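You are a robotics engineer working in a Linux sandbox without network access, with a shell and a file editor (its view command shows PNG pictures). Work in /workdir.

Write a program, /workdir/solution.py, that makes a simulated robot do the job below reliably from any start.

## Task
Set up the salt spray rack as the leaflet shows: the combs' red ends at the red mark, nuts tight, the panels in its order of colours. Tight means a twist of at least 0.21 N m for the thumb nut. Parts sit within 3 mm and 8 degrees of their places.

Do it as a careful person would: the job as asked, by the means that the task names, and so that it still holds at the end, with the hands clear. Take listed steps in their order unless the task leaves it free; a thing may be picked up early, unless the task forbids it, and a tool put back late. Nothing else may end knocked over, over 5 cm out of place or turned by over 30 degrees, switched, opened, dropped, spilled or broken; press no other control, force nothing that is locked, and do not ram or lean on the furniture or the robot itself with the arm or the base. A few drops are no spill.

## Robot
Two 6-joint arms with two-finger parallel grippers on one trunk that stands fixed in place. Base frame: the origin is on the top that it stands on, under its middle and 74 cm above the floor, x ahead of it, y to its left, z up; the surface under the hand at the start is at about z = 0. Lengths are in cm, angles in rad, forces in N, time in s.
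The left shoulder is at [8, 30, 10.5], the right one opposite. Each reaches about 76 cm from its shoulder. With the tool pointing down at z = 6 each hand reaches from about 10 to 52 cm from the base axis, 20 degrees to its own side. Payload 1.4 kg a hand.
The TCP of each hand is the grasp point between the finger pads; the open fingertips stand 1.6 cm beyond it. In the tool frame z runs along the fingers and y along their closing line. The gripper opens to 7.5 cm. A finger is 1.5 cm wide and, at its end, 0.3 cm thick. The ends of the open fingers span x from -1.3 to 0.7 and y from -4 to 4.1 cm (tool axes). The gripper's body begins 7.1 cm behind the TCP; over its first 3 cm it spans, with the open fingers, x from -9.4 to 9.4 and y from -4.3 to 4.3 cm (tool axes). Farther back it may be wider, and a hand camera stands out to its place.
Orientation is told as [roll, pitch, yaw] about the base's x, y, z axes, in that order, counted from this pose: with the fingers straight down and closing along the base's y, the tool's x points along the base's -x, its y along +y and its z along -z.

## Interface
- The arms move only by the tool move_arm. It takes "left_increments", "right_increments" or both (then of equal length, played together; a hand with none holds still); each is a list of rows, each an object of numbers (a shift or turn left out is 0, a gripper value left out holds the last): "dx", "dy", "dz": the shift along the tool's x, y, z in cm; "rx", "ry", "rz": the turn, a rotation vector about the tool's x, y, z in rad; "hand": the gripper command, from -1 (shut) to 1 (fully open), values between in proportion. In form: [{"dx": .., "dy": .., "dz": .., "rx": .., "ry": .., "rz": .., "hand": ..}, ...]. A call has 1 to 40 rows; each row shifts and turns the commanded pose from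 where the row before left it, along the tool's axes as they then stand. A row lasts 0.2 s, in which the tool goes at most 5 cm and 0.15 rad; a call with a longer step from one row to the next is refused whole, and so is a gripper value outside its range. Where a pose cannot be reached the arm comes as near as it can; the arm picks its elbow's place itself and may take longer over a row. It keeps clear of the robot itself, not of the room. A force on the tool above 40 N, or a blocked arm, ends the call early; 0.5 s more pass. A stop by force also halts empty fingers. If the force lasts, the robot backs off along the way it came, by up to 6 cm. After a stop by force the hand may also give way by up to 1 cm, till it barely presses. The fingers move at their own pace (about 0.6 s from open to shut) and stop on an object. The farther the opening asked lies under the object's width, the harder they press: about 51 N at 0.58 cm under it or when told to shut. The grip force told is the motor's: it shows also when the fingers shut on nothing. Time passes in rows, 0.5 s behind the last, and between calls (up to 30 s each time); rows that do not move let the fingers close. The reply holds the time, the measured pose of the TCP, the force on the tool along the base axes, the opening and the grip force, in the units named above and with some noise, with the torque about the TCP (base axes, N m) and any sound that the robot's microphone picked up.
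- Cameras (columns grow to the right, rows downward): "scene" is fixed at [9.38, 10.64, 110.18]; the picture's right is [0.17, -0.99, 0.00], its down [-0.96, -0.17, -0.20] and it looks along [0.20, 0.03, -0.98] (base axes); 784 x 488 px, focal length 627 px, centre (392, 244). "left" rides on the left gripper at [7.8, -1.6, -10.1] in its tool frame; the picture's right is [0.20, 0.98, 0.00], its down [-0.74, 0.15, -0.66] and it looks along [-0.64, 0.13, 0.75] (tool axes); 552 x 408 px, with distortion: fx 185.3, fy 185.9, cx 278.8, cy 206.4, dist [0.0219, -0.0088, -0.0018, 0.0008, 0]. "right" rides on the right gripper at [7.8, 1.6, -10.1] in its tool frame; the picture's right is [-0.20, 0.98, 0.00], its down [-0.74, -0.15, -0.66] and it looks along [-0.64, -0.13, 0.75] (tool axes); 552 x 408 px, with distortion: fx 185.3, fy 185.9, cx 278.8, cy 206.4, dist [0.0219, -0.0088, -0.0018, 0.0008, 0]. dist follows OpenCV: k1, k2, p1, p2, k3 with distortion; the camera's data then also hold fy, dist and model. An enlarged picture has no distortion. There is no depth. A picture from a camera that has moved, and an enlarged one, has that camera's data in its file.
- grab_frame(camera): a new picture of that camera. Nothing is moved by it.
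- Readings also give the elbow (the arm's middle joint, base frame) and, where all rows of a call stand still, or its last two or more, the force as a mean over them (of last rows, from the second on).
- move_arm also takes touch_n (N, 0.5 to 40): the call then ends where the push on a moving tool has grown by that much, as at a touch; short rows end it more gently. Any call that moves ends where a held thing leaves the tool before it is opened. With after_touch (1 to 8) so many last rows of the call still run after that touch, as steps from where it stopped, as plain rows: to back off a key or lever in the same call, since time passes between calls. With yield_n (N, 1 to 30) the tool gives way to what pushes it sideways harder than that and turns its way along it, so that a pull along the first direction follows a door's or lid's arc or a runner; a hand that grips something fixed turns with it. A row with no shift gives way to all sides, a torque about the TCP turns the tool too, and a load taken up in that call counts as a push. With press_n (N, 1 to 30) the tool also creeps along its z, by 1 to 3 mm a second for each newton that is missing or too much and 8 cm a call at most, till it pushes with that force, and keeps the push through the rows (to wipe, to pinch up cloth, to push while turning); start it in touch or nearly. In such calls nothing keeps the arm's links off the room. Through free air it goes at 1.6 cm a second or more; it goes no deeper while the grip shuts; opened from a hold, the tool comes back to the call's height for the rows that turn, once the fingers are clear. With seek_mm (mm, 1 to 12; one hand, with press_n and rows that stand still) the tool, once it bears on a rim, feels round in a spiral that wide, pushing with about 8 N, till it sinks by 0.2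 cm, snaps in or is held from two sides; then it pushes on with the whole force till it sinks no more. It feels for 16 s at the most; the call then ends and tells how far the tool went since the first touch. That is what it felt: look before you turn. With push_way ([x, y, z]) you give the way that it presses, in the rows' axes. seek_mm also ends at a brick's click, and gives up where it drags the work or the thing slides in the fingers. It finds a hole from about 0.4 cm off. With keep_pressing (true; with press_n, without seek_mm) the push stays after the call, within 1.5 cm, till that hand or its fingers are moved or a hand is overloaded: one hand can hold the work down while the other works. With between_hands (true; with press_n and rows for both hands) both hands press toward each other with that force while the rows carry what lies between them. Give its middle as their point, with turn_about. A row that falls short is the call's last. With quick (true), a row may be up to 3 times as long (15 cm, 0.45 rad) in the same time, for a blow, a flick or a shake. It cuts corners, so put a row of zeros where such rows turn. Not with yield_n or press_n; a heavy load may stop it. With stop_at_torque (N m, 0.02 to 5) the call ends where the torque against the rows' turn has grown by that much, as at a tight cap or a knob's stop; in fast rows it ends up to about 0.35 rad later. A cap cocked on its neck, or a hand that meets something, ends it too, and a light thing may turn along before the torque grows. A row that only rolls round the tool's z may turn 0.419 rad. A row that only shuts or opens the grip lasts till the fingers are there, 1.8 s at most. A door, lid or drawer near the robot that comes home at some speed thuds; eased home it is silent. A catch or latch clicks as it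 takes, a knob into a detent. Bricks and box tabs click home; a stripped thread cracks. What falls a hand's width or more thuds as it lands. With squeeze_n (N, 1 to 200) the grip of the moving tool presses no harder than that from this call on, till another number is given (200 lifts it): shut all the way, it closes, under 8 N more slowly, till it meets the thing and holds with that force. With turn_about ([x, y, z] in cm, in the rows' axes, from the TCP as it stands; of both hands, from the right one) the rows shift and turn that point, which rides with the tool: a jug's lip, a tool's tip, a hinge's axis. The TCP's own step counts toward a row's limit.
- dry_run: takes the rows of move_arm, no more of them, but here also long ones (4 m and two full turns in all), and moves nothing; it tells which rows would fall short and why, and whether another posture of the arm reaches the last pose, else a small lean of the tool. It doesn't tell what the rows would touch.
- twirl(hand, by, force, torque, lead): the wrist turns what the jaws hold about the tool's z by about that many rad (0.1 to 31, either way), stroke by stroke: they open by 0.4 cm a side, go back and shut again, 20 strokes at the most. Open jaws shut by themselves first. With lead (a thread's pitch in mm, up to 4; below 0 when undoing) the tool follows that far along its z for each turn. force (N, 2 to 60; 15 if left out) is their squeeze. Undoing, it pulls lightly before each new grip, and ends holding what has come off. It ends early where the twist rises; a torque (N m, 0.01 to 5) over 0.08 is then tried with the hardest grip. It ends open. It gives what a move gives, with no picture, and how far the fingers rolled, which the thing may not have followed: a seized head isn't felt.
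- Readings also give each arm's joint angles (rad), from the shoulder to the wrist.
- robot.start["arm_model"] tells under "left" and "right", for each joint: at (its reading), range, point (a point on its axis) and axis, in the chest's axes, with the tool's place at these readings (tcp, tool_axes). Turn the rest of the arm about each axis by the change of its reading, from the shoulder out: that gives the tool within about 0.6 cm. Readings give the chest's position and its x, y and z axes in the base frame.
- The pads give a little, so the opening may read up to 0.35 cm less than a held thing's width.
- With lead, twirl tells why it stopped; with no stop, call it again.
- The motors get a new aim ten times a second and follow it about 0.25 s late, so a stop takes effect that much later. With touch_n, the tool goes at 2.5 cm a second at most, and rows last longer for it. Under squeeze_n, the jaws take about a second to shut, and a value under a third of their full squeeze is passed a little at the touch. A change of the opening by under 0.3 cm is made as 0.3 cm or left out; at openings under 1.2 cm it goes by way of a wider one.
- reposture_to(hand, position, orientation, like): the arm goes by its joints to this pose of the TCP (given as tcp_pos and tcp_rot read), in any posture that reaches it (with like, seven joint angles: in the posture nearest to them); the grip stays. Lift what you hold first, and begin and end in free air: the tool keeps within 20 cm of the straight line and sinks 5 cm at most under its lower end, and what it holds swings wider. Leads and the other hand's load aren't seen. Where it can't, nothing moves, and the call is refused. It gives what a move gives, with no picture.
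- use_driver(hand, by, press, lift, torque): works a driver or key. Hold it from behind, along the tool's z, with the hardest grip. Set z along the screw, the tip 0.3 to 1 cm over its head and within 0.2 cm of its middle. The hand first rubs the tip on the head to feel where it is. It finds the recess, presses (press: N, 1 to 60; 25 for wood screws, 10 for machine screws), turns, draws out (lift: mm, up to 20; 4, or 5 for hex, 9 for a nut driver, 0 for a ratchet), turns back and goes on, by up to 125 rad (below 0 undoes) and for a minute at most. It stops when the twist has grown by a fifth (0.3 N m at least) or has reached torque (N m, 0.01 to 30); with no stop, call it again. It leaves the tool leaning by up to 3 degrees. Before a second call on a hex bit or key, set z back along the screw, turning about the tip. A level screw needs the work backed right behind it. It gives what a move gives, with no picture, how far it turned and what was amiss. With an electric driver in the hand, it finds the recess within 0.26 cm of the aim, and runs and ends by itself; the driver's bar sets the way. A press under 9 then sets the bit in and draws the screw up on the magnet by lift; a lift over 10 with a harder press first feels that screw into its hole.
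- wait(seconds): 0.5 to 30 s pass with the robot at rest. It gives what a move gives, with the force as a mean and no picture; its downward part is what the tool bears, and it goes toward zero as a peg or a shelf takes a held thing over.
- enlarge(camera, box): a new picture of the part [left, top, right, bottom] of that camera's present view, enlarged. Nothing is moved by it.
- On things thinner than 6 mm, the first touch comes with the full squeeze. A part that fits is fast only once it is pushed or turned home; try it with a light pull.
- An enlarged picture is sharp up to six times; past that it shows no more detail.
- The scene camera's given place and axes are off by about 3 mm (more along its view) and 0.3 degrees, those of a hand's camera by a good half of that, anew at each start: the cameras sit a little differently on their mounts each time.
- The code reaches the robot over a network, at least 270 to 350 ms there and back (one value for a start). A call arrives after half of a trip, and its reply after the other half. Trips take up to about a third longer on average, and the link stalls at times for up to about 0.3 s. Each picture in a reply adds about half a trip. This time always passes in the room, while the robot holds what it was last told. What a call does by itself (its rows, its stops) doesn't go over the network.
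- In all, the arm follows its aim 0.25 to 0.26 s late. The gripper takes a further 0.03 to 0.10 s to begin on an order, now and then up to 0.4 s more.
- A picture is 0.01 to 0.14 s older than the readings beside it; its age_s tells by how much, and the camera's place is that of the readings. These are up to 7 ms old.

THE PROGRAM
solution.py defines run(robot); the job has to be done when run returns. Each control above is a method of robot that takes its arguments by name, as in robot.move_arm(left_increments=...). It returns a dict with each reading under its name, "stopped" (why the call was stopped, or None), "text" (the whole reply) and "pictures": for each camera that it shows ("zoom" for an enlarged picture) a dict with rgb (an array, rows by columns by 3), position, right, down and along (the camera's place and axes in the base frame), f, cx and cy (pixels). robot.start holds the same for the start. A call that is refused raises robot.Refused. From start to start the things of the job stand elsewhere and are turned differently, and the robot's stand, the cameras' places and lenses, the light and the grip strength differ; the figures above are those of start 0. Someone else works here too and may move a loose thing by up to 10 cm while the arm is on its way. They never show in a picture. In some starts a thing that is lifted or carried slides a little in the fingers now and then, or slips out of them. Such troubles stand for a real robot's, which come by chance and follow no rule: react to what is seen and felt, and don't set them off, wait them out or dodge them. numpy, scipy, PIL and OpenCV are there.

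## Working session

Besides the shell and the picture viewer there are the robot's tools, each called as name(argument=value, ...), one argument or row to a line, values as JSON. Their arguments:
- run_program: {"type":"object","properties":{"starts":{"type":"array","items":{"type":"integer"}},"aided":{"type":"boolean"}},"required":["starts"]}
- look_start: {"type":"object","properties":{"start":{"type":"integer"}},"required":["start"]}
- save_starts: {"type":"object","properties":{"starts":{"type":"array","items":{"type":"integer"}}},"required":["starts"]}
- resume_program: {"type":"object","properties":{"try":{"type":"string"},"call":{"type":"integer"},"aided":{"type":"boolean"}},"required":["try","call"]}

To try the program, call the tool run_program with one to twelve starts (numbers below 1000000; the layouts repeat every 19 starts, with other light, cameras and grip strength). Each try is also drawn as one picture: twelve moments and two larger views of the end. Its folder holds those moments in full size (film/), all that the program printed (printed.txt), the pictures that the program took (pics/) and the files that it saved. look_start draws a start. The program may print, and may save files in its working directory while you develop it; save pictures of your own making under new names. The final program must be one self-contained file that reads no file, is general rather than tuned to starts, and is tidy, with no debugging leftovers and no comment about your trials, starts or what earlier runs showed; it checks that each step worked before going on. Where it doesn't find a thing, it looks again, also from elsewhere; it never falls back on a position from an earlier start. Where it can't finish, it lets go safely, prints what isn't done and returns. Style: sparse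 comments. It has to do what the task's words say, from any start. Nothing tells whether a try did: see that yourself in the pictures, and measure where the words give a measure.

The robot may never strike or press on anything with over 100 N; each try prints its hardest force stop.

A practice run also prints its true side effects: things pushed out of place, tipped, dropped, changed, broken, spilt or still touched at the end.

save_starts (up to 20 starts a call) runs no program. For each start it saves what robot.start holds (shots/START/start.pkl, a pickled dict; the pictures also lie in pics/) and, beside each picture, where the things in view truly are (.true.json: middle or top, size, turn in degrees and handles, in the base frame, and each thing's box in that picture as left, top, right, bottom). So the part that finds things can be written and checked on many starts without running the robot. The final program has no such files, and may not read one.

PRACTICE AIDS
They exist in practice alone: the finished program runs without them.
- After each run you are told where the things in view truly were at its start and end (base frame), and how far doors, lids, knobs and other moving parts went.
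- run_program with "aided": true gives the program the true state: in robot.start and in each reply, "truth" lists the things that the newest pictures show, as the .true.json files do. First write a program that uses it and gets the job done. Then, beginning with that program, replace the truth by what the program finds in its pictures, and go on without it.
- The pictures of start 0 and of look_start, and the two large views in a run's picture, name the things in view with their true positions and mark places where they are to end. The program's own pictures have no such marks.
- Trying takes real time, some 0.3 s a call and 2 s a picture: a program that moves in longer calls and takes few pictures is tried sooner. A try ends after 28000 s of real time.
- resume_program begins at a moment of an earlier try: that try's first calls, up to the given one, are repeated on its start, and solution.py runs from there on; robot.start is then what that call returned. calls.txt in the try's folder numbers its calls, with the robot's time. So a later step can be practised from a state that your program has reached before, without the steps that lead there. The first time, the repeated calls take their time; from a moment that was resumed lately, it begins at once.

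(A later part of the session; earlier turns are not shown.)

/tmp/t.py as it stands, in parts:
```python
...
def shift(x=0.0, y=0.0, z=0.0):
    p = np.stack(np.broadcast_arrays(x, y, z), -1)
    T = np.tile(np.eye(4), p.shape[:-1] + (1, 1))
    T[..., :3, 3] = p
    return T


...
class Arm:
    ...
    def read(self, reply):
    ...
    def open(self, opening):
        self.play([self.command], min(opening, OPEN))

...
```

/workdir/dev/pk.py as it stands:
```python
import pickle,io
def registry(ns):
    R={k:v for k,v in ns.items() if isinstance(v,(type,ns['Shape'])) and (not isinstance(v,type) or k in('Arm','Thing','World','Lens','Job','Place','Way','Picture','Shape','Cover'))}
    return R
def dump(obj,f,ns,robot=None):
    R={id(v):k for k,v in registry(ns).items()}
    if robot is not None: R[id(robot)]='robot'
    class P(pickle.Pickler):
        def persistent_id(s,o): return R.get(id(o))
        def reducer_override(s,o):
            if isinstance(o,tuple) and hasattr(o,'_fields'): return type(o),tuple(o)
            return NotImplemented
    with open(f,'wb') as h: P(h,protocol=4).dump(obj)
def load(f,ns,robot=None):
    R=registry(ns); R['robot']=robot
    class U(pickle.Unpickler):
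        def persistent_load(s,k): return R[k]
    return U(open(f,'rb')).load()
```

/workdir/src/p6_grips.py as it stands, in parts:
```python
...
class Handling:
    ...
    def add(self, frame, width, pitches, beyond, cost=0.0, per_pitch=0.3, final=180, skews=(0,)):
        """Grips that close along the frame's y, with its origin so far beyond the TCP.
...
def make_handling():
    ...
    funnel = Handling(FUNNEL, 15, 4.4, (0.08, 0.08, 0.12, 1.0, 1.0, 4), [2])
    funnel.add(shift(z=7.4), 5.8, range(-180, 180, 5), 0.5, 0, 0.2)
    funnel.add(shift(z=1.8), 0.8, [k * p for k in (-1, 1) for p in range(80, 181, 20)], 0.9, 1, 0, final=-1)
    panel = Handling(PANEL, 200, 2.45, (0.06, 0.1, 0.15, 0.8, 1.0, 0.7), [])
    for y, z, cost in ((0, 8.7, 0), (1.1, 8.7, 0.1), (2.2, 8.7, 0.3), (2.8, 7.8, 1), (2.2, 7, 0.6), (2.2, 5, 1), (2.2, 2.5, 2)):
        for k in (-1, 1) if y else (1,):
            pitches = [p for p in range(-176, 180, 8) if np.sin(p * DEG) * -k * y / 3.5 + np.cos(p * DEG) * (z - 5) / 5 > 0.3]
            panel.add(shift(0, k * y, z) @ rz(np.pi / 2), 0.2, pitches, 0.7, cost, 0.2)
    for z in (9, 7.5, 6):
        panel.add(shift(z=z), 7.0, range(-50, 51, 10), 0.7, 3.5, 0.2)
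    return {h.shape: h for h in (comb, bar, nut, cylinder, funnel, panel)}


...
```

```bash
cd /workdir; sed -n 260,500p src/p7_job.py; cat dev/harness.py dev/e11.py dev/build.sh dev/cfg.py
```

```text
    def steer(self, arm, thing, place, goal, looks):
        """Corrects the arm, and looks again while that takes much, till the part in hand is at its goal."""
        tolerance = HANDLING[thing.shape].tolerance
        for _ in range(max(looks, 1)):
            if looks and not self.watch(arm, thing, place):
                self.check_hold(arm)
            frame = inv(goal()) @ frame_of(place) @ shift(z=(inv(frame_of(place)) @ goal() @ thing.local)[2, 3])
            error = np.abs(untwist(inv(arm.true_tool() @ frame) @ goal() @ frame) / tolerance).max()
            arm.settle(arm.reach(goal())[0], frame, 0.8 * tolerance)
            if error < 2.5:
                return

    def bring(self, arm, thing, place, twin):
        """Carries a part to just above its seat; returns the tool's pose for any height of the part."""
        def goal(height):
            return frame_of(place) @ shift(z=height) @ twin @ inv(thing.local)

        self.park(self.world.other(arm))
        planned = frame_of(place)
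        above = self.stand_off(arm, goal, place.depth + np.array([4, 2.5, 1.2]))
        seen = self.look(arm.camera)
        if not seen.get(thing):
            self.check_hold(arm)
        if place.parent:
            if not place.parent.known or seen.get(place.parent) is False or moved(thing.shape, planned, frame_of(place)) > 1.3:
                raise Trouble(f"the {place.parent} is not where it was")
            self.watch(arm, thing, place)
        self.glide(arm, [goal(above - 0.5), goal(place.depth + 0.55)], 0.6, learn=True)
        return goal

    def set_down(self, thing, place, twin):
        arm, world = thing.parent, self.world
        self.glide(arm, [self.bring(arm, thing, place, twin)(-0.15)], 0.3)
        pose = frame_of(place) @ twin
        pose[:2, 3] = thing.pose[:2, 3]
        world.put(thing, None, pose, world.on_table(thing.shape, pose, 0.3, 2))
        arm.relax()
        self.let_go(arm, thing)
        self.look(arm.camera)

    def enter(self, arm, thing, place, goal):
        """Feels for the seat's mouth, aiming anew by the height of each touch."""
        feet, bias, aim = apply(thing.local, thing.shape.feet), np.zeros(3), np.zeros(3)

        def hover():
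            q = arm.reach(shift(*aim) @ goal(place.depth))[0]
            return arm.true_tool(q - arm.lowering(q, feet, 0.3))

        for attempt in range(16):
            self.steer(arm, thing, place, hover, 0 if attempt % 3 else 4)
            start, axes = arm.q, frame_of(place)[:3, :3]
            drop = self.offset(thing, place)[2, 3] - place.depth + 0.75
            arm.follow([start + arm.lowering(start, feet.mean(0)[None], drop)], learn=False)
            short = self.height(thing, place) - place.depth
            if short < -0.33:
                return
            # The camera judges distance worst, so a touch at the wrong height tells of an error along its view.
            sight = unit(apply(arm.true_tool(), feet).mean(0) - arm.camera.pose[:3, 3])
            bias = 0.5 * (bias + sight * np.clip(short + 0.05, -0.2, 0.2) / min(sight @ axes[:, 2], -0.6))
            aim = bias + axes[:, :2] @ RNG.normal(size=2) * min(0.025 * attempt, 0.12)
            arm.follow([start], learn=False)
        raise Trouble(f"the {thing} does not go into its place")

    def insert(self, thing, place, twin):
        arm, world = thing.parent, self.world
        goal = self.bring(arm, thing, place, twin)
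        for _ in range(4):
            self.enter(arm, thing, place, goal)
            across = frame_of(place)[:3, :2] @ np.clip(self.offset(thing, place)[:2, 3], -0.15, 0.15)
            for depth in (0.3, 0.6):
                self.glide(arm, [shift(*across) @ goal(-depth)], 0.3)
                world.loosen(thing, 0.1 * world.slack(thing))
                self.watch(arm, thing, place)
                if self.seated(thing, place):
                    return self.leave(arm, thing, place)
            self.glide(arm, [shift(*frame_of(place)[:3, 2] * (place.depth + 0.5 - self.offset(thing, place)[2, 3])) @ arm.true_tool()], 0.4)
        raise Trouble(f"the {thing} does not go down in its place")

    def leave(self, arm, thing, place):
        arm.relax()
        self.world.attach(thing, place.parent)
        self.world.loosen(thing, spread(0.06, 1.5 if thing.shape is not COMB else 0.2))
        if thing.shape is NUT:
            arm.held = None
            return
        self.let_go(arm, thing)
        if not self.watch(arm, thing, place) and not self.look(arm.camera).get(thing):
            self.world.forget(thing)
            raise Trouble(f"the {thing} is not seen in its place")

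    # ------------------------------------------------------------ nuts

    def sweep(self, arm, nut, place):
        """The turns about the stud, in clockwise order, through which the hand is clear down to the last stroke."""
        angles = np.arange(0, 2 * np.pi, 0.1)
        Q, room = arm.reach(frame_of(place) @ shift(z=NUT_GRIP - THREAD) @ rz(angles) @ DOWN)
        clear = Room(self.world, arm, without=nut, partner=REST).clearance(Q, 1.0, NUT_OPENING)
        order = np.argsort(-Q[:, 5])
        good = ((room > 0.04) & (clear > 0.02))[order]
        runs = [run for run in np.split(np.arange(len(order)), np.flatnonzero(np.diff(good)) + 1) if good[run[0]]]
        return angles[order[max(runs, key=len)]] if runs else []

    def twist_on(self, arm, Q, friction):
        """One stroke, in steps that shorten as the twist grows; returns the twist and how far it turned."""
        i, twists = 0, [0.0, 0.0]
        while i < len(Q) - 1 and np.mean(twists[-2:]) < TIGHT:
            step = int(np.clip(14 * (TIGHT - twists[-1]), 1, 5))
            arm.follow(Q[i + 1:i + 1 + step][::-2][::-1], learn=False)
            i = min(i + step, len(Q) - 1)
            twists.append(arm.torque[2] - friction)
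        return np.mean(twists[-2:]), 0.1 * i

    def tighten(self, nut, place):
        def grips(angles, lower=0.0):
            return frame_of(place) @ shift(z=self.offset(nut, place)[2, 3] + NUT_GRIP - lower) @ rz(angles) @ DOWN

        def near(arm):
            return norm(arm.true_tool()[:3, 3] - nut.pose[:3, 3]) < NUT_GRIP + 1

        arm, angles = max(((a, self.sweep(a, nut, place)) for a in self.arms), key=lambda s: len(s[1]) + 20 * near(s[0]) * (len(s[1]) > 8))
        if len(angles) < 5:
            raise Trouble("there is no room to turn the nut")
        other = self.world.other(arm)
        if near(other):
            self.let_go(other, nut)
        arm.open(NUT_OPENING)
        now = np.abs(arm.reach(grips(angles))[0] - arm.q).max(1)
        if not near(arm) or now.min() > 0.15:
            if near(arm):
                self.let_go(arm, nut)
            self.park(other)
            self.stand_off(arm, lambda back: grips(angles[-1], -back), (BACK, 2.0))
            self.look(arm.camera)
            self.watch(arm, nut, place)
            self.glide(arm, [grips(angles[-1])], 0.5)
        total, frictions = 0.0, [0.12]
        for stroke in itertools.count():
            Q = arm.reach(grips(angles, -0.1))[0]
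            arm.follow(Q[max(np.abs(Q - arm.q).max(1).argmin(), 1)::-1][::-3][::-1], learn=False)
            frictions.append(-arm.torque[2])
            if stroke % 3 == 0:
                self.world.loosen(nut, spread([0.02, 0.02, 0.1], 0.3))
                self.watch(arm, nut, place)
            arm.settle(arm.reach(grips(angles[0]))[0], shift(z=1.3), np.array([0.15, 0.2, 0.15, 0.03, 0.03, 0.1]), 4)
            arm.shut(200)
            if abs(arm.width - 2.7) > 0.3:
                raise Trouble("the fingers missed the nut")
            caught = self.offset(nut, place)[2, 3] < -0.3 and total < 45
            twist, turned = self.twist_on(arm, arm.reach(grips(angles, 0 if caught else 0.15))[0], max(np.median(frictions), 0.1))
            total += turned
            nut.local = shift(z=-min(turned * PITCH / (2 * np.pi), max(self.offset(nut, place)[2, 3] + THREAD, 0))) @ nut.local
            arm.relax()
            arm.open(NUT_OPENING)
            if twist >= TIGHT or total > 70:
                break
        self.let_go(arm, nut)
        self.world.loosen(nut, spread([0.02, 0.02, 0.15], 0.3))
        self.watch(arm, nut, place)
        if twist < TIGHT or self.offset(nut, place)[2, 3] > 0.3 - THREAD:
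            raise Trouble("the nut is not tight on its bar")

    # ------------------------------------------------------------ the steps

    def sits(self, thing, place):
        if not thing.known or isinstance(thing.parent, Arm):
            return False
        if thing.shape is NUT:
            return norm(self.offset(thing, place)[:2, 3]) < 0.4 and -1 < self.offset(thing, place)[2, 3] < 0.4
        return self.seated(thing, place, 0.3)

    def advance(self, parts, place, chance):
        """Makes the next move that brings one of some equal parts nearer to a place."""
        self.look_round([self.base], 10)
        if not any(t.known for t in parts):
            self.look_round(parts, 10)
        if not self.base.known or not any(t.known for t in parts):
            raise Trouble(f"the base or a {parts[0]} is not found")
        thing, plan = next_move(self.world, parts, place, list(self.placed), chance)
        if not plan:
            raise Trouble(f"no way to bring the {thing} to its place")
        _, way, (where, how) = plan
        if not isinstance(thing.parent, Arm):
            self.pick(thing, way)
        elif isinstance(how, Way):
            self.hand_over(thing, where, how)
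        elif where.parent:
            self.insert(thing, where, how)
        else:
            self.set_down(thing, where, how)

    def deliver(self, parts, place):
        for move in range(30):
            try:
                for thing in parts:
                    if self.sits(thing, place):
                        if thing.shape is NUT:
                            self.tighten(thing, place)
                        self.placed[thing] = place
                        return
                self.advance(parts, place, 0.2 + 0.3 * max(move - 1, 0))
            except Trouble as trouble:
                print("trying anew:", trouble)
                self.recover()
        raise Trouble(f"a {parts[0]} could not be put in its place")

    def recover(self):
        raise SystemExit

    def fit_all(self, shape):
        for pose in SEATS[shape]:
            if not any(np.allclose(p.pose, pose) for p in self.placed.values()):
                self.deliver([t for t in self.world.all(shape) if t not in self.placed], Place(self.base, pose, HANDLING[shape].depth))

    def fit_panels(self):
        for panel, pose in list(zip(self.colour_order(), SEATS[PANEL]))[::-1]:
            if panel not in self.placed:
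                self.deliver([panel], Place(self.base, pose, HANDLING[PANEL].depth))

    def work(self):
        if not self.world.surveyed:
            self.survey()
        self.colour_order()
        for shape in (COMB, BAR, NUT):
            self.fit_all(shape)
        self.fit_panels()
        for shape in (CYLINDER, FUNNEL):
            self.fit_all(shape)

# ======== development harness ========
import sys as _sys, time as _time, traceback as _tb, functools as _ft, os as _os, pickle as _pickle
_sys.path.insert(0, '/workdir/dev')
import pk as _pk
np.set_printoptions(precision=2, suppress=True, linewidth=200)
_LOG = open('log.txt', 'a', buffering=1); _os.makedirs('st', exist_ok=True)
class _Proxy:
    def __init__(s, robot, n=0): s._r, s.n, s.t, s.start, s.Refused, s.job, s.truth, s.last = robot, n, robot.start.get('t', 0), robot.start, robot.Refused, None, None, None
    def __getattr__(s, name):
        f = getattr(s._r, name)
        def call(**k):
            if name in ('grab_frame', 'enlarge') and s.job is not None and DUMP_LOOKS:
                w = s.job.world; P = w.P; w.P = P.astype(np.float32); _pk.dump(s.job, f'st/look{s.n+1}.pkl', globals(), s); w.P = P
            s.n += 1
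            try: r = f(**k)
            except s.Refused as e: log('REFUSED', name, e); raise
            s.t = r.get('t', s.t); s.last = r
            if r.get('truth'): s.truth = r['truth']
            if r.get('stopped'): log('STOPPED', name, r['stopped'])
            for line in r['text'].split('\n'):
                if 'sound' in line or 'heard' in line or 'microphone' in line: log('SOUND', line[:200])
            return r
        return call
_R = None; _DEPTH = [0]; DUMP_LOOKS = True
def _s(x):
    if isinstance(x, Thing): return f'{x}{_R.job.world.things.index(x)}' if x.shape else x.name
    if isinstance(x, Arm): return x.name
    if isinstance(x, Way): return f'way({x.cost:.1f} {x.arm.name} f{x.family} t{x.twin} o{x.opening:.1f})'
    if isinstance(x, Place): return f'place({x.parent} {x.pose[:3,3]})'
    if isinstance(x, Shape): return x.name
    if isinstance(x, dict): return '{' + ' '.join(f'{_s(k)}:{_s(v)}' for k, v in x.items() if v is not None) + '}'
    if isinstance(x, np.ndarray): return str(x) if x.size < 7 else (str(x[:3, 3]) if x.shape == (4, 4) else '.')
    if isinstance(x, (list, tuple)): return '[' + ' '.join(map(_s, x[:6])) + ']'
    if isinstance(x, float): return f'{x:.2f}'
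    return '.' if callable(x) or isinstance(x, Picture) else str(x)
def log(*a): print(f'{_R.n:4d} {_R.t:5.0f}s', ' ' * _DEPTH[0], *map(_s, a), file=_LOG)
def trace(cls, names, before=True, after=None, save=False):
    for name in names.split():
        def wrap(f, name=name):
            @_ft.wraps(f)
            def g(self, *a, **k):
                if save: _pk.dump(_R.job, f'st/job{_R.n}.pkl', globals(), _R)
                if before: log(name + ('*' if save else ''), *a)
                _DEPTH[0] += before
                try: r = f(self, *a, **k)
                except Trouble as e: _DEPTH[0] -= before; log(name, 'TROUBLE', e); raise
                _DEPTH[0] -= before
                if after: after(name, self, a, r)
                return r
            return g
        if hasattr(cls, name): setattr(cls, name, wrap(getattr(cls, name)))
def _off(name, job, a, r):
    arm, thing, place = a[:3]
    if thing.known:
        d = untwist(job.offset(thing, place)); M, H = job.world.relative(thing, place.parent); sd = np.sqrt(np.abs(np.diag(H @ job.world.P @ H.T)))
        log(' =', name, r, d[:3], d[3:] / DEG, 'sd', sd[:3], sd[3:] / DEG)
trace(Job, 'deliver survey colour_order finish', save=True)
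trace(Job, 'pick insert set_down hand_over screw tighten', save=True)
trace(Job, 'grasp check_hold let_go enter bring leave recover look_at park drag')
trace(Job, 'watch', False, _off)
trace(Job, 'look', False, lambda n, j, a, r: log('look', a[0], 'zoom' if len(a) > 1 and a[1] is not None else '', r))
trace(Job, 'travel glide', False, lambda n, j, a, r: log(n, a[0], a[0].true_tool(), (a[0].q / DEG).round()))
def _h(n, j, a, r):
    d = untwist(j.offset(a[0], a[1]))
    if _sys._getframe(2).f_code.co_name == 'enter': log(' touch %.2f' % (r - a[1].depth), d[:3], d[3:] / DEG, 'aim', frame_of(a[1])[:3, :3].T @ _sys._getframe(2).f_locals['aim'])
trace(Job, 'height', False, _h)
trace(Job, 'twist_on', False, lambda n, j, a, r: log('stroke', a[2], r))
trace(Arm, 'settle', False, lambda n, arm, a, r: log(n, r))
trace(Arm, 'shut open', False, lambda n, arm, a, r: log(n, a[0], '->', arm.width))
trace(World, 'search', False, lambda n, w, a, r: r and log('found', a[1], a[1].pose))
trace(Planner, 'plan', False, lambda n, p, a, r: log('plan', p.thing, r))
def begin(robot, state=None):
    global _R
    _R = _Proxy(robot)
    if state:
        _R.n = int(state.split('/')[-1].replace('job', '').replace('look', '').split('.')[0]) - ('/look' in state); _R.job = _pk.load(state, globals(), _R)
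        _R.job.world.P = _R.job.world.P.astype(float)
    else: _R.job = Job(_R)
    return _R.job
def save(name): _pk.dump(_R.job, name, globals(), _R)
STATE = None
try: exec(open('/workdir/dev/cfg.py').read())
except FileNotFoundError: pass
def run(robot):
    job = begin(robot, STATE)
    try: job.work()
    except SystemExit: print('exit', _R.n)
    except Trouble as e: print('gave up', e, _R.n)
    save(f'st/job{_R.n}.pkl')
#!/bin/bash
cd /workdir/src; cat p[0-9]_*.py > /tmp/t.py
if [ -n "$1" ]; then cat /tmp/t.py /workdir/dev/harness.py /workdir/dev/$1 > /workdir/solution.py; fi
STATE=None
```

```bash
cd /workdir/runs; tail -n 45 026_start13/log.txt | cut -c1-220; echo; grep -E "touch|insert|deliver|leave" 026_start13/log.txt | cut -c1-200 | head -70
```

```text
 558  1111s    look right zoom {base1:True comb7:True nut9:True bar11:True}
 558  1111s     = watch True [ 0.31 -0.02 -0.39] [-0.07 -0.18  0.  ] sd [0.03 0.03 0.05] [0.4  0.32 1.89]
 561  1116s    settle 0.92
 562  1117s    shut 200 -> 2.61
 573  1143s    stroke 0.10 [-0.00 4.20]
 575  1145s    open 3.70 -> 3.71
 581  1162s    settle 0.84
 582  1164s    shut 200 -> 2.61
 592  1188s    stroke 0.10 [-0.00 4.20]
 594  1190s    open 3.70 -> 3.71
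 598  1205s    settle 0.99
 599  1206s    shut 200 -> 2.61
 610  1231s    stroke 0.10 [0.11 4.20]
 612  1234s    open 3.70 -> 3.71
 615  1246s    look right zoom {base1:True comb7:True nut9:True bar11:True}
 615  1246s     = watch True [ 0.35 -0.11 -0.52] [ 0.4  -0.29 -0.  ] sd [0.04 0.03 0.06] [0.43 0.37 1.92]
 617  1249s    settle 0.99
 618  1250s    shut 200 -> 2.61
 620  1255s    stroke 0.10 [0.42 0.50]
 622  1257s    open 3.70 -> 3.71
 622  1257s    let_go right nut9
 623  1258s     open 4.90 -> 4.91
 624  1260s     glide right [ 27.56 -34.58   9.88] [ -2. -10.  30. -18.   4.  86.]
 625  1260s    look right zoom {base1:True comb7:True comb8:True nut9:True bar11:True}
 625  1260s     = watch True [ 0.31 -0.1  -0.51] [ 0.26 -0.48  0.  ] sd [0.03 0.03 0.07] [0.4  0.36 1.94]
 625  1260s  colour_order*
 625  1260s  deliver* [green panel16] place(base [ 7.5 -3.7  2.2])
 625  1260s   plan green panel16 [5.03 way(0.3 right f334 t1 o7.5) [place(base [ 7.5 -3.7  2.2]) [0. 0. 0.]]]
 625  1260s   pick* green panel16 way(0.3 right f334 t1 o7.5)
 625  1260s    park left
 625  1260s    grasp green panel16 way(0.3 right f334 t1 o7.5)
 626  1262s     open 7.50 -> 7.49
 627  1268s     travel right [18.9  11.31 15.13] [ 70.  25. -23. -23.   4.   3.]
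 628  1268s     look right  {red panel14:True blue panel15:True green panel16:True silver panel17:True black panel18:True gold panel19:True}
 629  1268s     look right zoom {green panel16:True}
 630  1272s     glide right [19.34 13.05  9.92] [ 71.  30. -18. -33.   4.   3.]
 631  1272s     look right zoom {green panel16:True}
 632  1275s     glide right [19.41 13.43  9.56] [ 71.  30. -18. -34.   4.   3.]
 636  1281s     settle 11.88
 637  1282s     shut 200 -> 0.00
 638  1284s     open 7.50 -> 7.49
 639  1286s     glide right [19.58 12.77 12.68] [ 70.  28. -21. -30.   4.   4.]
 639  1286s    grasp TROUBLE the fingers missed the green panel
 639  1286s   pick TROUBLE the fingers missed the green panel
 639  1286s   recover

  19    39s  deliver* [comb7 comb8] place(base [ 0.  -1.5  1.4])
  30    58s   insert* comb8 place(base [ 0.  -1.5  1.4]) [0. 0. 0.]
  43    75s      touch -0.33 [-0.01 -0.15  0.06] [-1.03 -0.38  0.1 ] aim [0. 0. 0.]
  46    80s      touch 0.10 [0.08 0.11 0.51] [-0.03 -0.36  0.07] aim [-0.06  0.01 -0.1 ]
  50    86s      touch 0.20 [0.12 0.11 0.52] [-0.32 -0.68  0.05] aim [0.02 0.02 0.03]
  56    93s      touch 0.19 [0.27 0.13 0.5 ] [-0.07 -0.75 -0.  ] aim [0.07 0.06 0.11]
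  60    98s      touch -0.26 [ 0.22 -0.15  0.01] [-1.24 -0.81  0.04] aim [ 0.11 -0.07  0.16]
  67   109s      touch -0.20 [-0.03 -0.09  0.27] [-0.67 -0.07 -0.14] aim [-0.05 -0.03 -0.02]
  81   126s      touch -0.34 [ 0.2  -0.15 -0.  ] [-1.14 -0.58  0.03] aim [ 0.07  0.07 -0.09]
  84   127s    leave right comb8 place(base [ 0.  -1.5  1.4])
  89   133s  deliver* [comb7] place(base [ 0.  -5.9  1.4])
  99   150s   insert* comb7 place(base [ 0.  -5.9  1.4]) [0. 0. 0.]
 124   186s      touch -0.20 [ 0.07 -0.11  0.18] [-1.49 -0.41 -0.08] aim [0. 0. 0.]
 129   194s      touch 0.15 [-0.03  0.12  0.47] [-1.01 -0.64  0.08] aim [-0.1   0.01 -0.07]
 134   201s      touch -0.33 [ 0.23 -0.14 -0.  ] [-1.85 -0.59 -0.14] aim [ 0.08 -0.01  0.06]
 137   202s    leave right comb7 place(base [ 0.  -5.9  1.4])
 142   208s  deliver* [bar11 bar12] place(base [-13.8  -3.7   2.9])
 152   225s   insert* bar12 place(base [-13.8  -3.7   2.9]) [0. 0. 0.]
 161   241s      touch -0.12 [-0.04 -0.04  2.31] [-0.95 -0.48  0.21] aim [0. 0. 0.]
 165   247s      touch -0.73 [0.1  0.02 1.65] [-1.54 -1.43  0.14] aim [ 0.    0.02 -0.03]
 167   250s    leave right bar12 place(base [-13.8  -3.7   2.9])
 171   255s  deliver* [bar11] place(base [13.8 -3.7  2.9])
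 181   273s   insert* bar11 place(base [13.8 -3.7  2.9]) [0. 0. 0.]
 188   284s      touch -0.56 [ 0.08 -0.06  1.8 ] [-2.07  0.42  0.03] aim [0. 0. 0.]
 190   287s    leave right bar11 place(base [13.8 -3.7  2.9])
 194   292s  deliver* [nut9 nut10] place(base [-13.8  -3.7   4.1])
 204   312s   insert* nut10 place(base [-13.8  -3.7   4.1]) [0. 0. 0.]
 215   336s      touch -0.06 [ 0.   -0.03  0.73] [-0.53 -0.64 -0.  ] aim [0. 0. 0.]
 219   342s      touch -0.74 [ 0.12 -0.04  0.03] [-1.28 -1.69 -0.  ] aim [-0.  0. -0.]
 221   344s    leave right nut10 place(base [-13.8  -3.7   4.1])
 406   773s  deliver* [nut9] place(base [13.8 -3.7  4.1])
 420   800s   insert* nut9 place(base [13.8 -3.7  4.1]) [0. 0. 0.]
 442   833s      touch -0.60 [ 0.08 -0.07  0.18] [-1.4   0.48 -0.  ] aim [0. 0. 0.]
 444   835s    leave right nut9 place(base [13.8 -3.7  4.1])
 625  1260s  deliver* [green panel16] place(base [ 7.5 -3.7  2.2])
```

```bash
cd /workdir/runs; grep -E "touch|insert|deliver|leave|TROUBLE" 026_start4/log.txt | cut -c1-200 | head -50; echo;  grep -E "touch|insert|deliver|leave|TROUBLE" 026_start12/log.txt | cut -c1-200 | head -50; ls 026_start13; cat /workdir/dev/lk.py
```

```text
  19    40s  deliver* [comb7 comb8] place(base [ 0.  -1.5  1.4])
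  30    60s   insert* comb7 place(base [ 0.  -1.5  1.4]) [0. 0. 0.]
  49    88s      touch -0.40 [-0.05 -0.07 -0.06] [-1.25  0.56  0.11] aim [0. 0. 0.]
  52    90s    leave left comb7 place(base [ 0.  -1.5  1.4])
  57    96s  deliver* [comb8] place(base [ 0.  -5.9  1.4])
  71   119s   insert* comb8 place(base [ 0.  -5.9  1.4]) [0. 0. 0.]
  92   150s      touch -0.27 [ 0.02 -0.09  0.06] [-1.4   0.6  -0.18] aim [0. 0. 0.]
  98   160s      touch -0.22 [ 0.32 -0.05  0.26] [-1.2  -0.01 -0.16] aim [ 0.08  0.01 -0.1 ]
 108   174s      touch -0.20 [0.16 0.02 0.26] [-0.91  0.09  0.27] aim [ 0.13  0.03 -0.14]
 130   204s      touch -0.21 [ 0.24 -0.05  0.23] [-0.58  0.21 -0.18] aim [ 0.19 -0.02 -0.15]
 137   214s      touch -0.22 [ 0.25 -0.06  0.22] [-1.14  0.19 -0.1 ] aim [ 0.13 -0.09 -0.15]
 147   229s      touch -0.21 [ 0.1  -0.05  0.23] [-1.19  0.19 -0.07] aim [ 0.08 -0.06 -0.16]
 169   259s      touch -0.28 [ 0.13 -0.05  0.2 ] [-1.14  0.04  0.11] aim [ 0.17  0.06 -0.16]
 179   274s      touch -0.28 [-0.19 -0.06  0.07] [-1.43  0.51  0.06] aim [-0.02  0.09 -0.18]
 189   289s      touch -0.28 [ 0.47 -0.08  0.19] [-0.06 -0.08 -0.02] aim [ 0.39 -0.19 -0.19]
 211   318s      touch 0.10 [-0.2   0.56  0.41] [0.91 0.69 0.15] aim [ 0.1   0.35 -0.19]
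 220   331s      touch 0.08 [-0.18  0.18  0.43] [-0.02  0.57  0.08] aim [-0.06  0.12 -0.02]
 225   338s      touch -0.35 [-0.16 -0.04 -0.05] [-0.61  0.73  0.17] aim [-0.04  0.03  0.05]
 228   340s    leave left comb8 place(base [ 0.  -5.9  1.4])
 233   346s  deliver* [bar11 bar12] place(base [-13.8  -3.7   2.9])
 246   370s   insert* bar12 place(base [-13.8  -3.7   2.9]) [0. 0. 0.]
 258   392s      touch -0.12 [-0.05 -0.01  2.32] [-0.97 -0.29 -0.1 ] aim [0. 0. 0.]
 262   398s      touch -0.51 [-0.05  0.09  1.87] [-1.72 -0.54 -0.01] aim [-0.01  0.04 -0.03]
 270   411s      touch -0.52 [-0.09  0.05  1.85] [-1.93 -0.91  0.12] aim [0. 0. 0.]
 272   414s    leave left bar12 place(base [-13.8  -3.7   2.9])
 276   419s  deliver* [bar11] place(base [13.8 -3.7  2.9])
 289   442s   insert* bar11 place(base [13.8 -3.7  2.9]) [0. 0. 0.]
 303   466s      touch -0.28 [ 0.06 -0.05  2.18] [-0.44 -0.64  0.05] aim [0. 0. 0.]
 313   481s      touch -0.33 [0.04 0.07 2.14] [-0.35 -0.53  0.08] aim [ 0.01  0.06 -0.1 ]
 317   486s    leave right bar11 place(base [13.8 -3.7  2.9])
 321   492s  deliver* [nut9 nut10] place(base [-13.8  -3.7   4.1])
 330   511s    grasp TROUBLE the nut is not where it was
 330   511s   pick TROUBLE the nut is not where it was

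  23    49s  deliver* [comb7 comb8] place(base [ 0.  -1.5  1.4])
  33    67s   insert* comb8 place(base [ 0.  -1.5  1.4]) [0. 0. 0.]
  49    91s      touch -0.48 [ 0.1  -0.07 -0.01] [-1.85 -0.02  0.02] aim [0. 0. 0.]
  52    93s    leave left comb8 place(base [ 0.  -1.5  1.4])
  57    99s  deliver* [comb7] place(base [ 0.  -5.9  1.4])
  67   120s   insert* comb7 place(base [ 0.  -5.9  1.4]) [0. 0. 0.]
  76   136s      touch 0.13 [0.07 0.06 0.51] [-1.91 -0.4  -0.08] aim [0. 0. 0.]
  82   145s      touch -0.40 [-0.02 -0.14  0.02] [-2.31  0.19 -0.03] aim [0.08 0.02 0.09]
  85   147s    leave left comb7 place(base [ 0.  -5.9  1.4])
  90   153s  deliver* [bar11 bar12] place(base [-13.8  -3.7   2.9])
 105   183s   insert* bar12 place(base [-13.8  -3.7   2.9]) [0. 0. 0.]
 115   204s      touch -0.07 [0.1  0.   2.36] [-0.91 -0.93 -0.22] aim [0. 0. 0.]
 117   208s      touch -0.06 [0.09 0.01 2.37] [-0.91 -0.93 -0.22] aim [-0.    0.01 -0.01]
 120   212s      touch -0.07 [0.09 0.   2.35] [-0.99 -0.99 -0.23] aim [-0.04  0.03 -0.01]
 126   221s      touch -0.12 [ 0.04 -0.09  2.32] [-0.81 -0.53  0.12] aim [ 0.   -0.   -0.02]
 129   226s      touch -0.12 [-0.   -0.05  2.31] [-0.91 -0.56 -0.15] aim [-0.03 -0.01 -0.04]
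 132   230s      touch -0.11 [0.1  0.01 2.32] [-0.84 -0.93  0.27] aim [ 0.11  0.08 -0.06]
 135   234s      touch -0.42 [-0.    0.04  1.97] [-1.34 -1.5   0.41] aim [-0.06  0.   -0.06]
 137   237s    leave left bar12 place(base [-13.8  -3.7   2.9])
 141   243s  deliver* [bar11] place(base [13.8 -3.7  2.9])
 145   251s    grasp TROUBLE the bar is not where it was
 145   251s   pick TROUBLE the bar is not where it was
calls.txt
film
film.png
log.txt
pics
printed.txt
solution.py
st
from viz import *
import pk,json,os
def state(run,n):
    j=pk.load(f'../runs/{run}/st/look{n}.pkl',vars(TT)); j.world.P=j.world.P.astype(float); return j
def data(run,n):
    L=sorted(glob.glob(f'../runs/{run}/pics/*.json')); base=int(open(f'../runs/{run}/calls.txt').readline().split()[0])
    looks=sorted(int(f.split('look')[-1][:-4]) for f in glob.glob(f'../runs/{run}/st/look*.pkl'))
    L=[f for f in L if not f.split('/')[-1].startswith('000')]; L.sort(key=lambda f:int(f.split('/')[-1].split('_')[0]))
    f=L[len(L)-len(looks)+looks.index(n)]; d=json.load(open(f)); d['rgb']=cv2.imread(f[:-4]+'png')[:,:,::-1].copy(); return d
def picture(run,n):
    j=state(run,n); w=j.world; d=data(run,n)
    eye=min(w.cameras.values(),key=lambda c:norm((c.lens.given if c.parent is None else c.parent.tool(c.parent.q)@c.mount)[:3,3]-d['position']))
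    p=Picture(d,eye)
    if eye.parent: eye.parent.note(eye.parent.q,p.given@inv(eye.mount))
    w.age(); return j,p
if __name__=='__main__':
    ims=[]; run=sys.argv[1]
    for a in sys.argv[2:]:
        raw=a.endswith('r'); n=int(a.rstrip('rb')); j,p=picture(run,n)
        if not raw and not a.endswith('b'): j.world.review(p)
        im=overlay(j.world,p,552/p.size[0]) if not raw else cv2.resize(p.rgb,None,fx=552/p.size[0],fy=552/p.size[0]); cv2.putText(im,a,(4,16),0,0.6,(255,255,0),2); ims.append(im)
    tile(ims,2)
```

```bash
cd /workdir/dev; cat t13.py; cat viz.py | head -60; grep -h STOPPED ../runs/*/log.txt | sed 's/^ *[0-9]* *[0-9]*s *//' | cut -c1-150 | sort | uniq -c | sort -rn | head -20; ls /workdir/dev /workdir/dev/st* 2>/dev/null | head -80
```

```text
from viz import *
import pk
def sim(f,verbose=False):
    w=pk.load(f,vars(TT)); out=[]; placed=[]; t0=time.time()
    for a in w.arms: a.q=REST.copy()
    order=list(np.array(w.all(PANEL))[[2,4,1,5,0,3]])
    order=list(np.array(w.all(PANEL))[RNG.permutation(6)]) if SHUFFLE else order
    for shape,pose in [(sh,p) for sh in SEATS for p in (SEATS[sh][::-1] if sh is PANEL else SEATS[sh])]:
        parts=[order.pop(0)] if shape is PANEL else [t for t in w.all(shape) if t not in placed and t.known]
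        place=Place(w.base,pose,HANDLING[shape].depth); s=shape.name[:3]+':'
        for it in range(12):
            t,plan=next_move(w,parts,place,placed,0.2); h=HANDLING[t.shape]
            if not plan or it==11:
                s+='FAIL'
                for a in w.arms: a.held=None
                t=parts[0]; t.parent,t.local=w.base,pose; placed.append(t); break
            c,way,(where,how)=plan
            if not isinstance(t.parent,Arm): t.last=t.pose; t.parent,t.local=way.arm,inv(h.grips[way.family]); way.arm.held,way.arm.family=t,way.family; s+=('' if t in parts else f'[{t}]')+f'{way.arm.name[0].upper()}{c:.0f}'+('e' if h.widths[way.family]==7 else '')+('s' if h.spans[way.family]!=h.widths[way.family] else '')
            elif isinstance(how,Way): t.parent.held=None; t.parent,t.local=how.arm,inv(h.grips[how.family]); how.arm.held,how.arm.family=t,how.family; s+='h'
            elif where is place: t.parent.held=None; t.parent,t.local=w.base,pose@(shift(z=-1.7) if shape is NUT else np.eye(4)); placed.append(t); break
            else: t.parent.held=None; t.parent,t.local=where.parent,where.pose@how; s+='>'+(where.parent.shape.name[:2] if where.parent else '')
        out.append(s if len(s)>6 or int(s[5])>5 else s[4:])
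    print(f.split('/')[-1][5:-4],f'{time.time()-t0:.0f}s',*out,flush=True)
SHUFFLE=False
if __name__=='__main__':
    from multiprocessing import Pool
    Pool(2).map(sim,[f'../worlds/start{s}.pkl' for s in sys.argv[1:] or range(19)],1)
import sys; sys.path.insert(0,'/tmp')
from t import *
import t as TT
import pickle,time,glob
np.set_printoptions(precision=2,suppress=True,linewidth=200)
NAMES={'rack base':'base','slotted comb':'comb','clamp bar':'bar','thumb nut':'nut','fog cylinder':'cylinder','fog funnel':'funnel','funnel stand':'stand','panel block':'block'}
def middle(t):
    V=apply(t.pose,np.vstack(t.shape.corners)); return (V.max(0)+V.min(0))/2
def overlay(w,p,k=1.5,things=None):
    im=cv2.resize(p.rgb,None,fx=k,fy=k,interpolation=cv2.INTER_CUBIC)
    for t in things or w.known():
        c=Contour(p,t.shape,inv(p.eye.pose)@t.pose,w.cover(p.eye,[t]))
        for u in c.U: im[int(u[1]*k),int(u[0]*k)]=(255,0,255)
    return im
def tile(ims,cols,name='s',width=None):
    if width: ims=[cv2.resize(i,(width,int(width*i.shape[0]/i.shape[1])),interpolation=cv2.INTER_AREA) for i in ims]
    H=max(i.shape[0] for i in ims); W=max(i.shape[1] for i in ims)
    g=[np.pad(i,((0,H-i.shape[0]),(0,W-i.shape[1]),(0,0))) for i in ims]
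    while len(g)%cols: g.append(g[0]*0)
    cv2.imwrite(f'/workdir/view/{name}.png',np.vstack([np.hstack(g[i:i+cols]) for i in range(0,len(g),cols)])[:,:,::-1])
def fitview(p,fit,k=2,pad=25):
    im=cv2.resize(p.rgb,None,fx=k,fy=k,interpolation=cv2.INTER_CUBIC); c=fit.contour
    for u,m in zip(c.U,fit.met): cv2.circle(im,(int(u[0]*k),int(u[1]*k)),1,(0,255,0) if m else (255,0,255),-1)
    lo=np.maximum(c.U.min(0)-pad,0)*k; hi=(c.U.max(0)+pad)*k
    return im[int(lo[1]):int(hi[1]),int(lo[0]):int(hi[0])]
      2 STOPPED twirl the grip shut on nothing
      1 STOPPED twirl the jaws are shut, and hold nothing
      1 STOPPED move_arm stopped in row 17 (right hand): the held thing left the tool; the commanded pose is now the measured one
/workdir/dev:
__pycache__
a1.py
a2.py
a3.py
a4.py
a5.py
a6.py
a7.py
a8.py
a9.py
build.sh
c1.py
cal.pkl
cfg.py
dims.py
e1.py
e10.py
e11.py
e12.py
e13.py
e14.py
e15.py
e16.py
e17.py
e18.py
e19.py
e2.py
e20.py
e3.py
e4.py
e5.py
e6.py
e7.py
e8.py
e9.py
fake.py
g1.py
g2.py
gn.py
gn2.py
gn3.py
harness.py
k.py
kin0.py
lk.py
m1.py
m2.py
m3.py
m4.py
mkworlds.py
mos.py
ortho.py
pk.py
sheet.py
t1.py
t10.py
t11.py
t12.py
t13.py
t14.py
t15.py
t16.py
t2.py
t3.py
t4.py
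t5.py
t6.py
t7.py
t8.py
t9.py
top.py
v0.py
views.pkl
viz.py
why.py
```

```bash
cd /workdir; cp -r src /tmp/src_026; python - <<'E'
import re
p='src/p6_grips.py'; s=open(p).read()
s=s.replace("""    for z in (9, 7.5, 6):
        panel.add(shift(z=z), 7.0, range(-50, 51, 10), 0.7, 3.5, 0.2)
""","")
open(p,'w').write(s)
E
dev/build.sh; cd dev; export OMP_NUM_THREADS=1 OPENBLAS_NUM_THREADS=1; time python t13.py
```

```text
0 2s L2 L3 L3 R3 L1 R1 L2 L2 L2 L2 L1 L1 L0 R1 L1 R1
2 2s L2 L2 L3 L3 L0 L0 L1 L1 L1 L1 L1 L1 L1 L1 L1 L1
1 5s L1 R4 bar:R8>L2 bar:R13s nut:R4>L1 R1 L3 L4 L2 L2 L2 L2 L2 R1 L1 R1
4 2s L1 L1 L3 R3 L1 L0 L2 L2 L1 L1 L1 L1 L0 R2 L1 R2
5 4s L1 L2 L3 bar:FAIL L1 L0 L2 L2 L3 L1 pan:L6 L1 L1 R4 L1 L2
6 2s L1 L2 L3 L3 L3 R3 L2 L2 L1 L1 L1 L1 L0 R1 L1 L1
7 4s R1 L3 R2 bar:R12 R0 R0 R2 pan:R9>baR3 pan:R9>baR4 pan:R10>baR2 R2 R2 R1 R3 R1 fun:FAIL
8 3s R2 L2 R3 R4 R1 R1 pan:L10>baR2 R4 pan:L9>baR1 R1 pan:L6 R2 R1 R0 R1 R2
3 17s L1 R2 L3 R3 nut:R4>L1 nut:R5>R5>R5>R4>R4FAIL L2 L4 L2 L3 L2 L2 R1 R1 R3 R1
9 2s L1 L2 L2 L3 L1 L0 L2 L2 L2 L1 L3 L1 L2 R4 L1 L1
10 3s R1 L3 R3 R3 R1 R0 pan:L6>baR0 R4 pan:L9>baR0 R1 pan:L10>blR1 L2 R0 R0 R1 R1
12 2s L1 L1 L2 L4 L0 L2 L2 L2 L3 L1 pan:L11>blL1 L1 L0 L0 L1 L3
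11 5s R2 R2 R3 bar:[funnel]R6>stR10>R2 R1 R0 R2 R2 pan:R6>baR0 R0 pan:R8 R1 R0 R0 R1 R1
13 3s R1 R2 R2 R2 R0 R0 pan:FAIL pan:R9>baR0 pan:L11>blR3 R1 pan:L10>blR1 R4 R1 R1 R1 R1
14 5s L1 com:L5>L1 L3 bar:R8>L2 L0 R3 L2 L2 L1 L1 L1 L1 L0 R1 L1 L1
15 4s R2 com:L5>L1 R2 bar:R8 R0 R1 L0 L0 L0 L0 L0 L0 R0 L0 R1 R1
16 3s L1 R2 R2 R3 R1 nut:R5>L1 L0 L0 L0 L0 L0 L0 R1 R1 R1 R1
17 3s L2 L2 L3 bar:L14h L1 L1 L3 L3 L2 L2 L2 L2 L1 R1 L1 L2
18 3s L2 L2 L2 bar:R11s L0 L0 L2 L1 L1 L1 L1 L1 L0 L1 L1 L1
real	0m38.986s
user	1m13.776s
sys	0m1.536s
```

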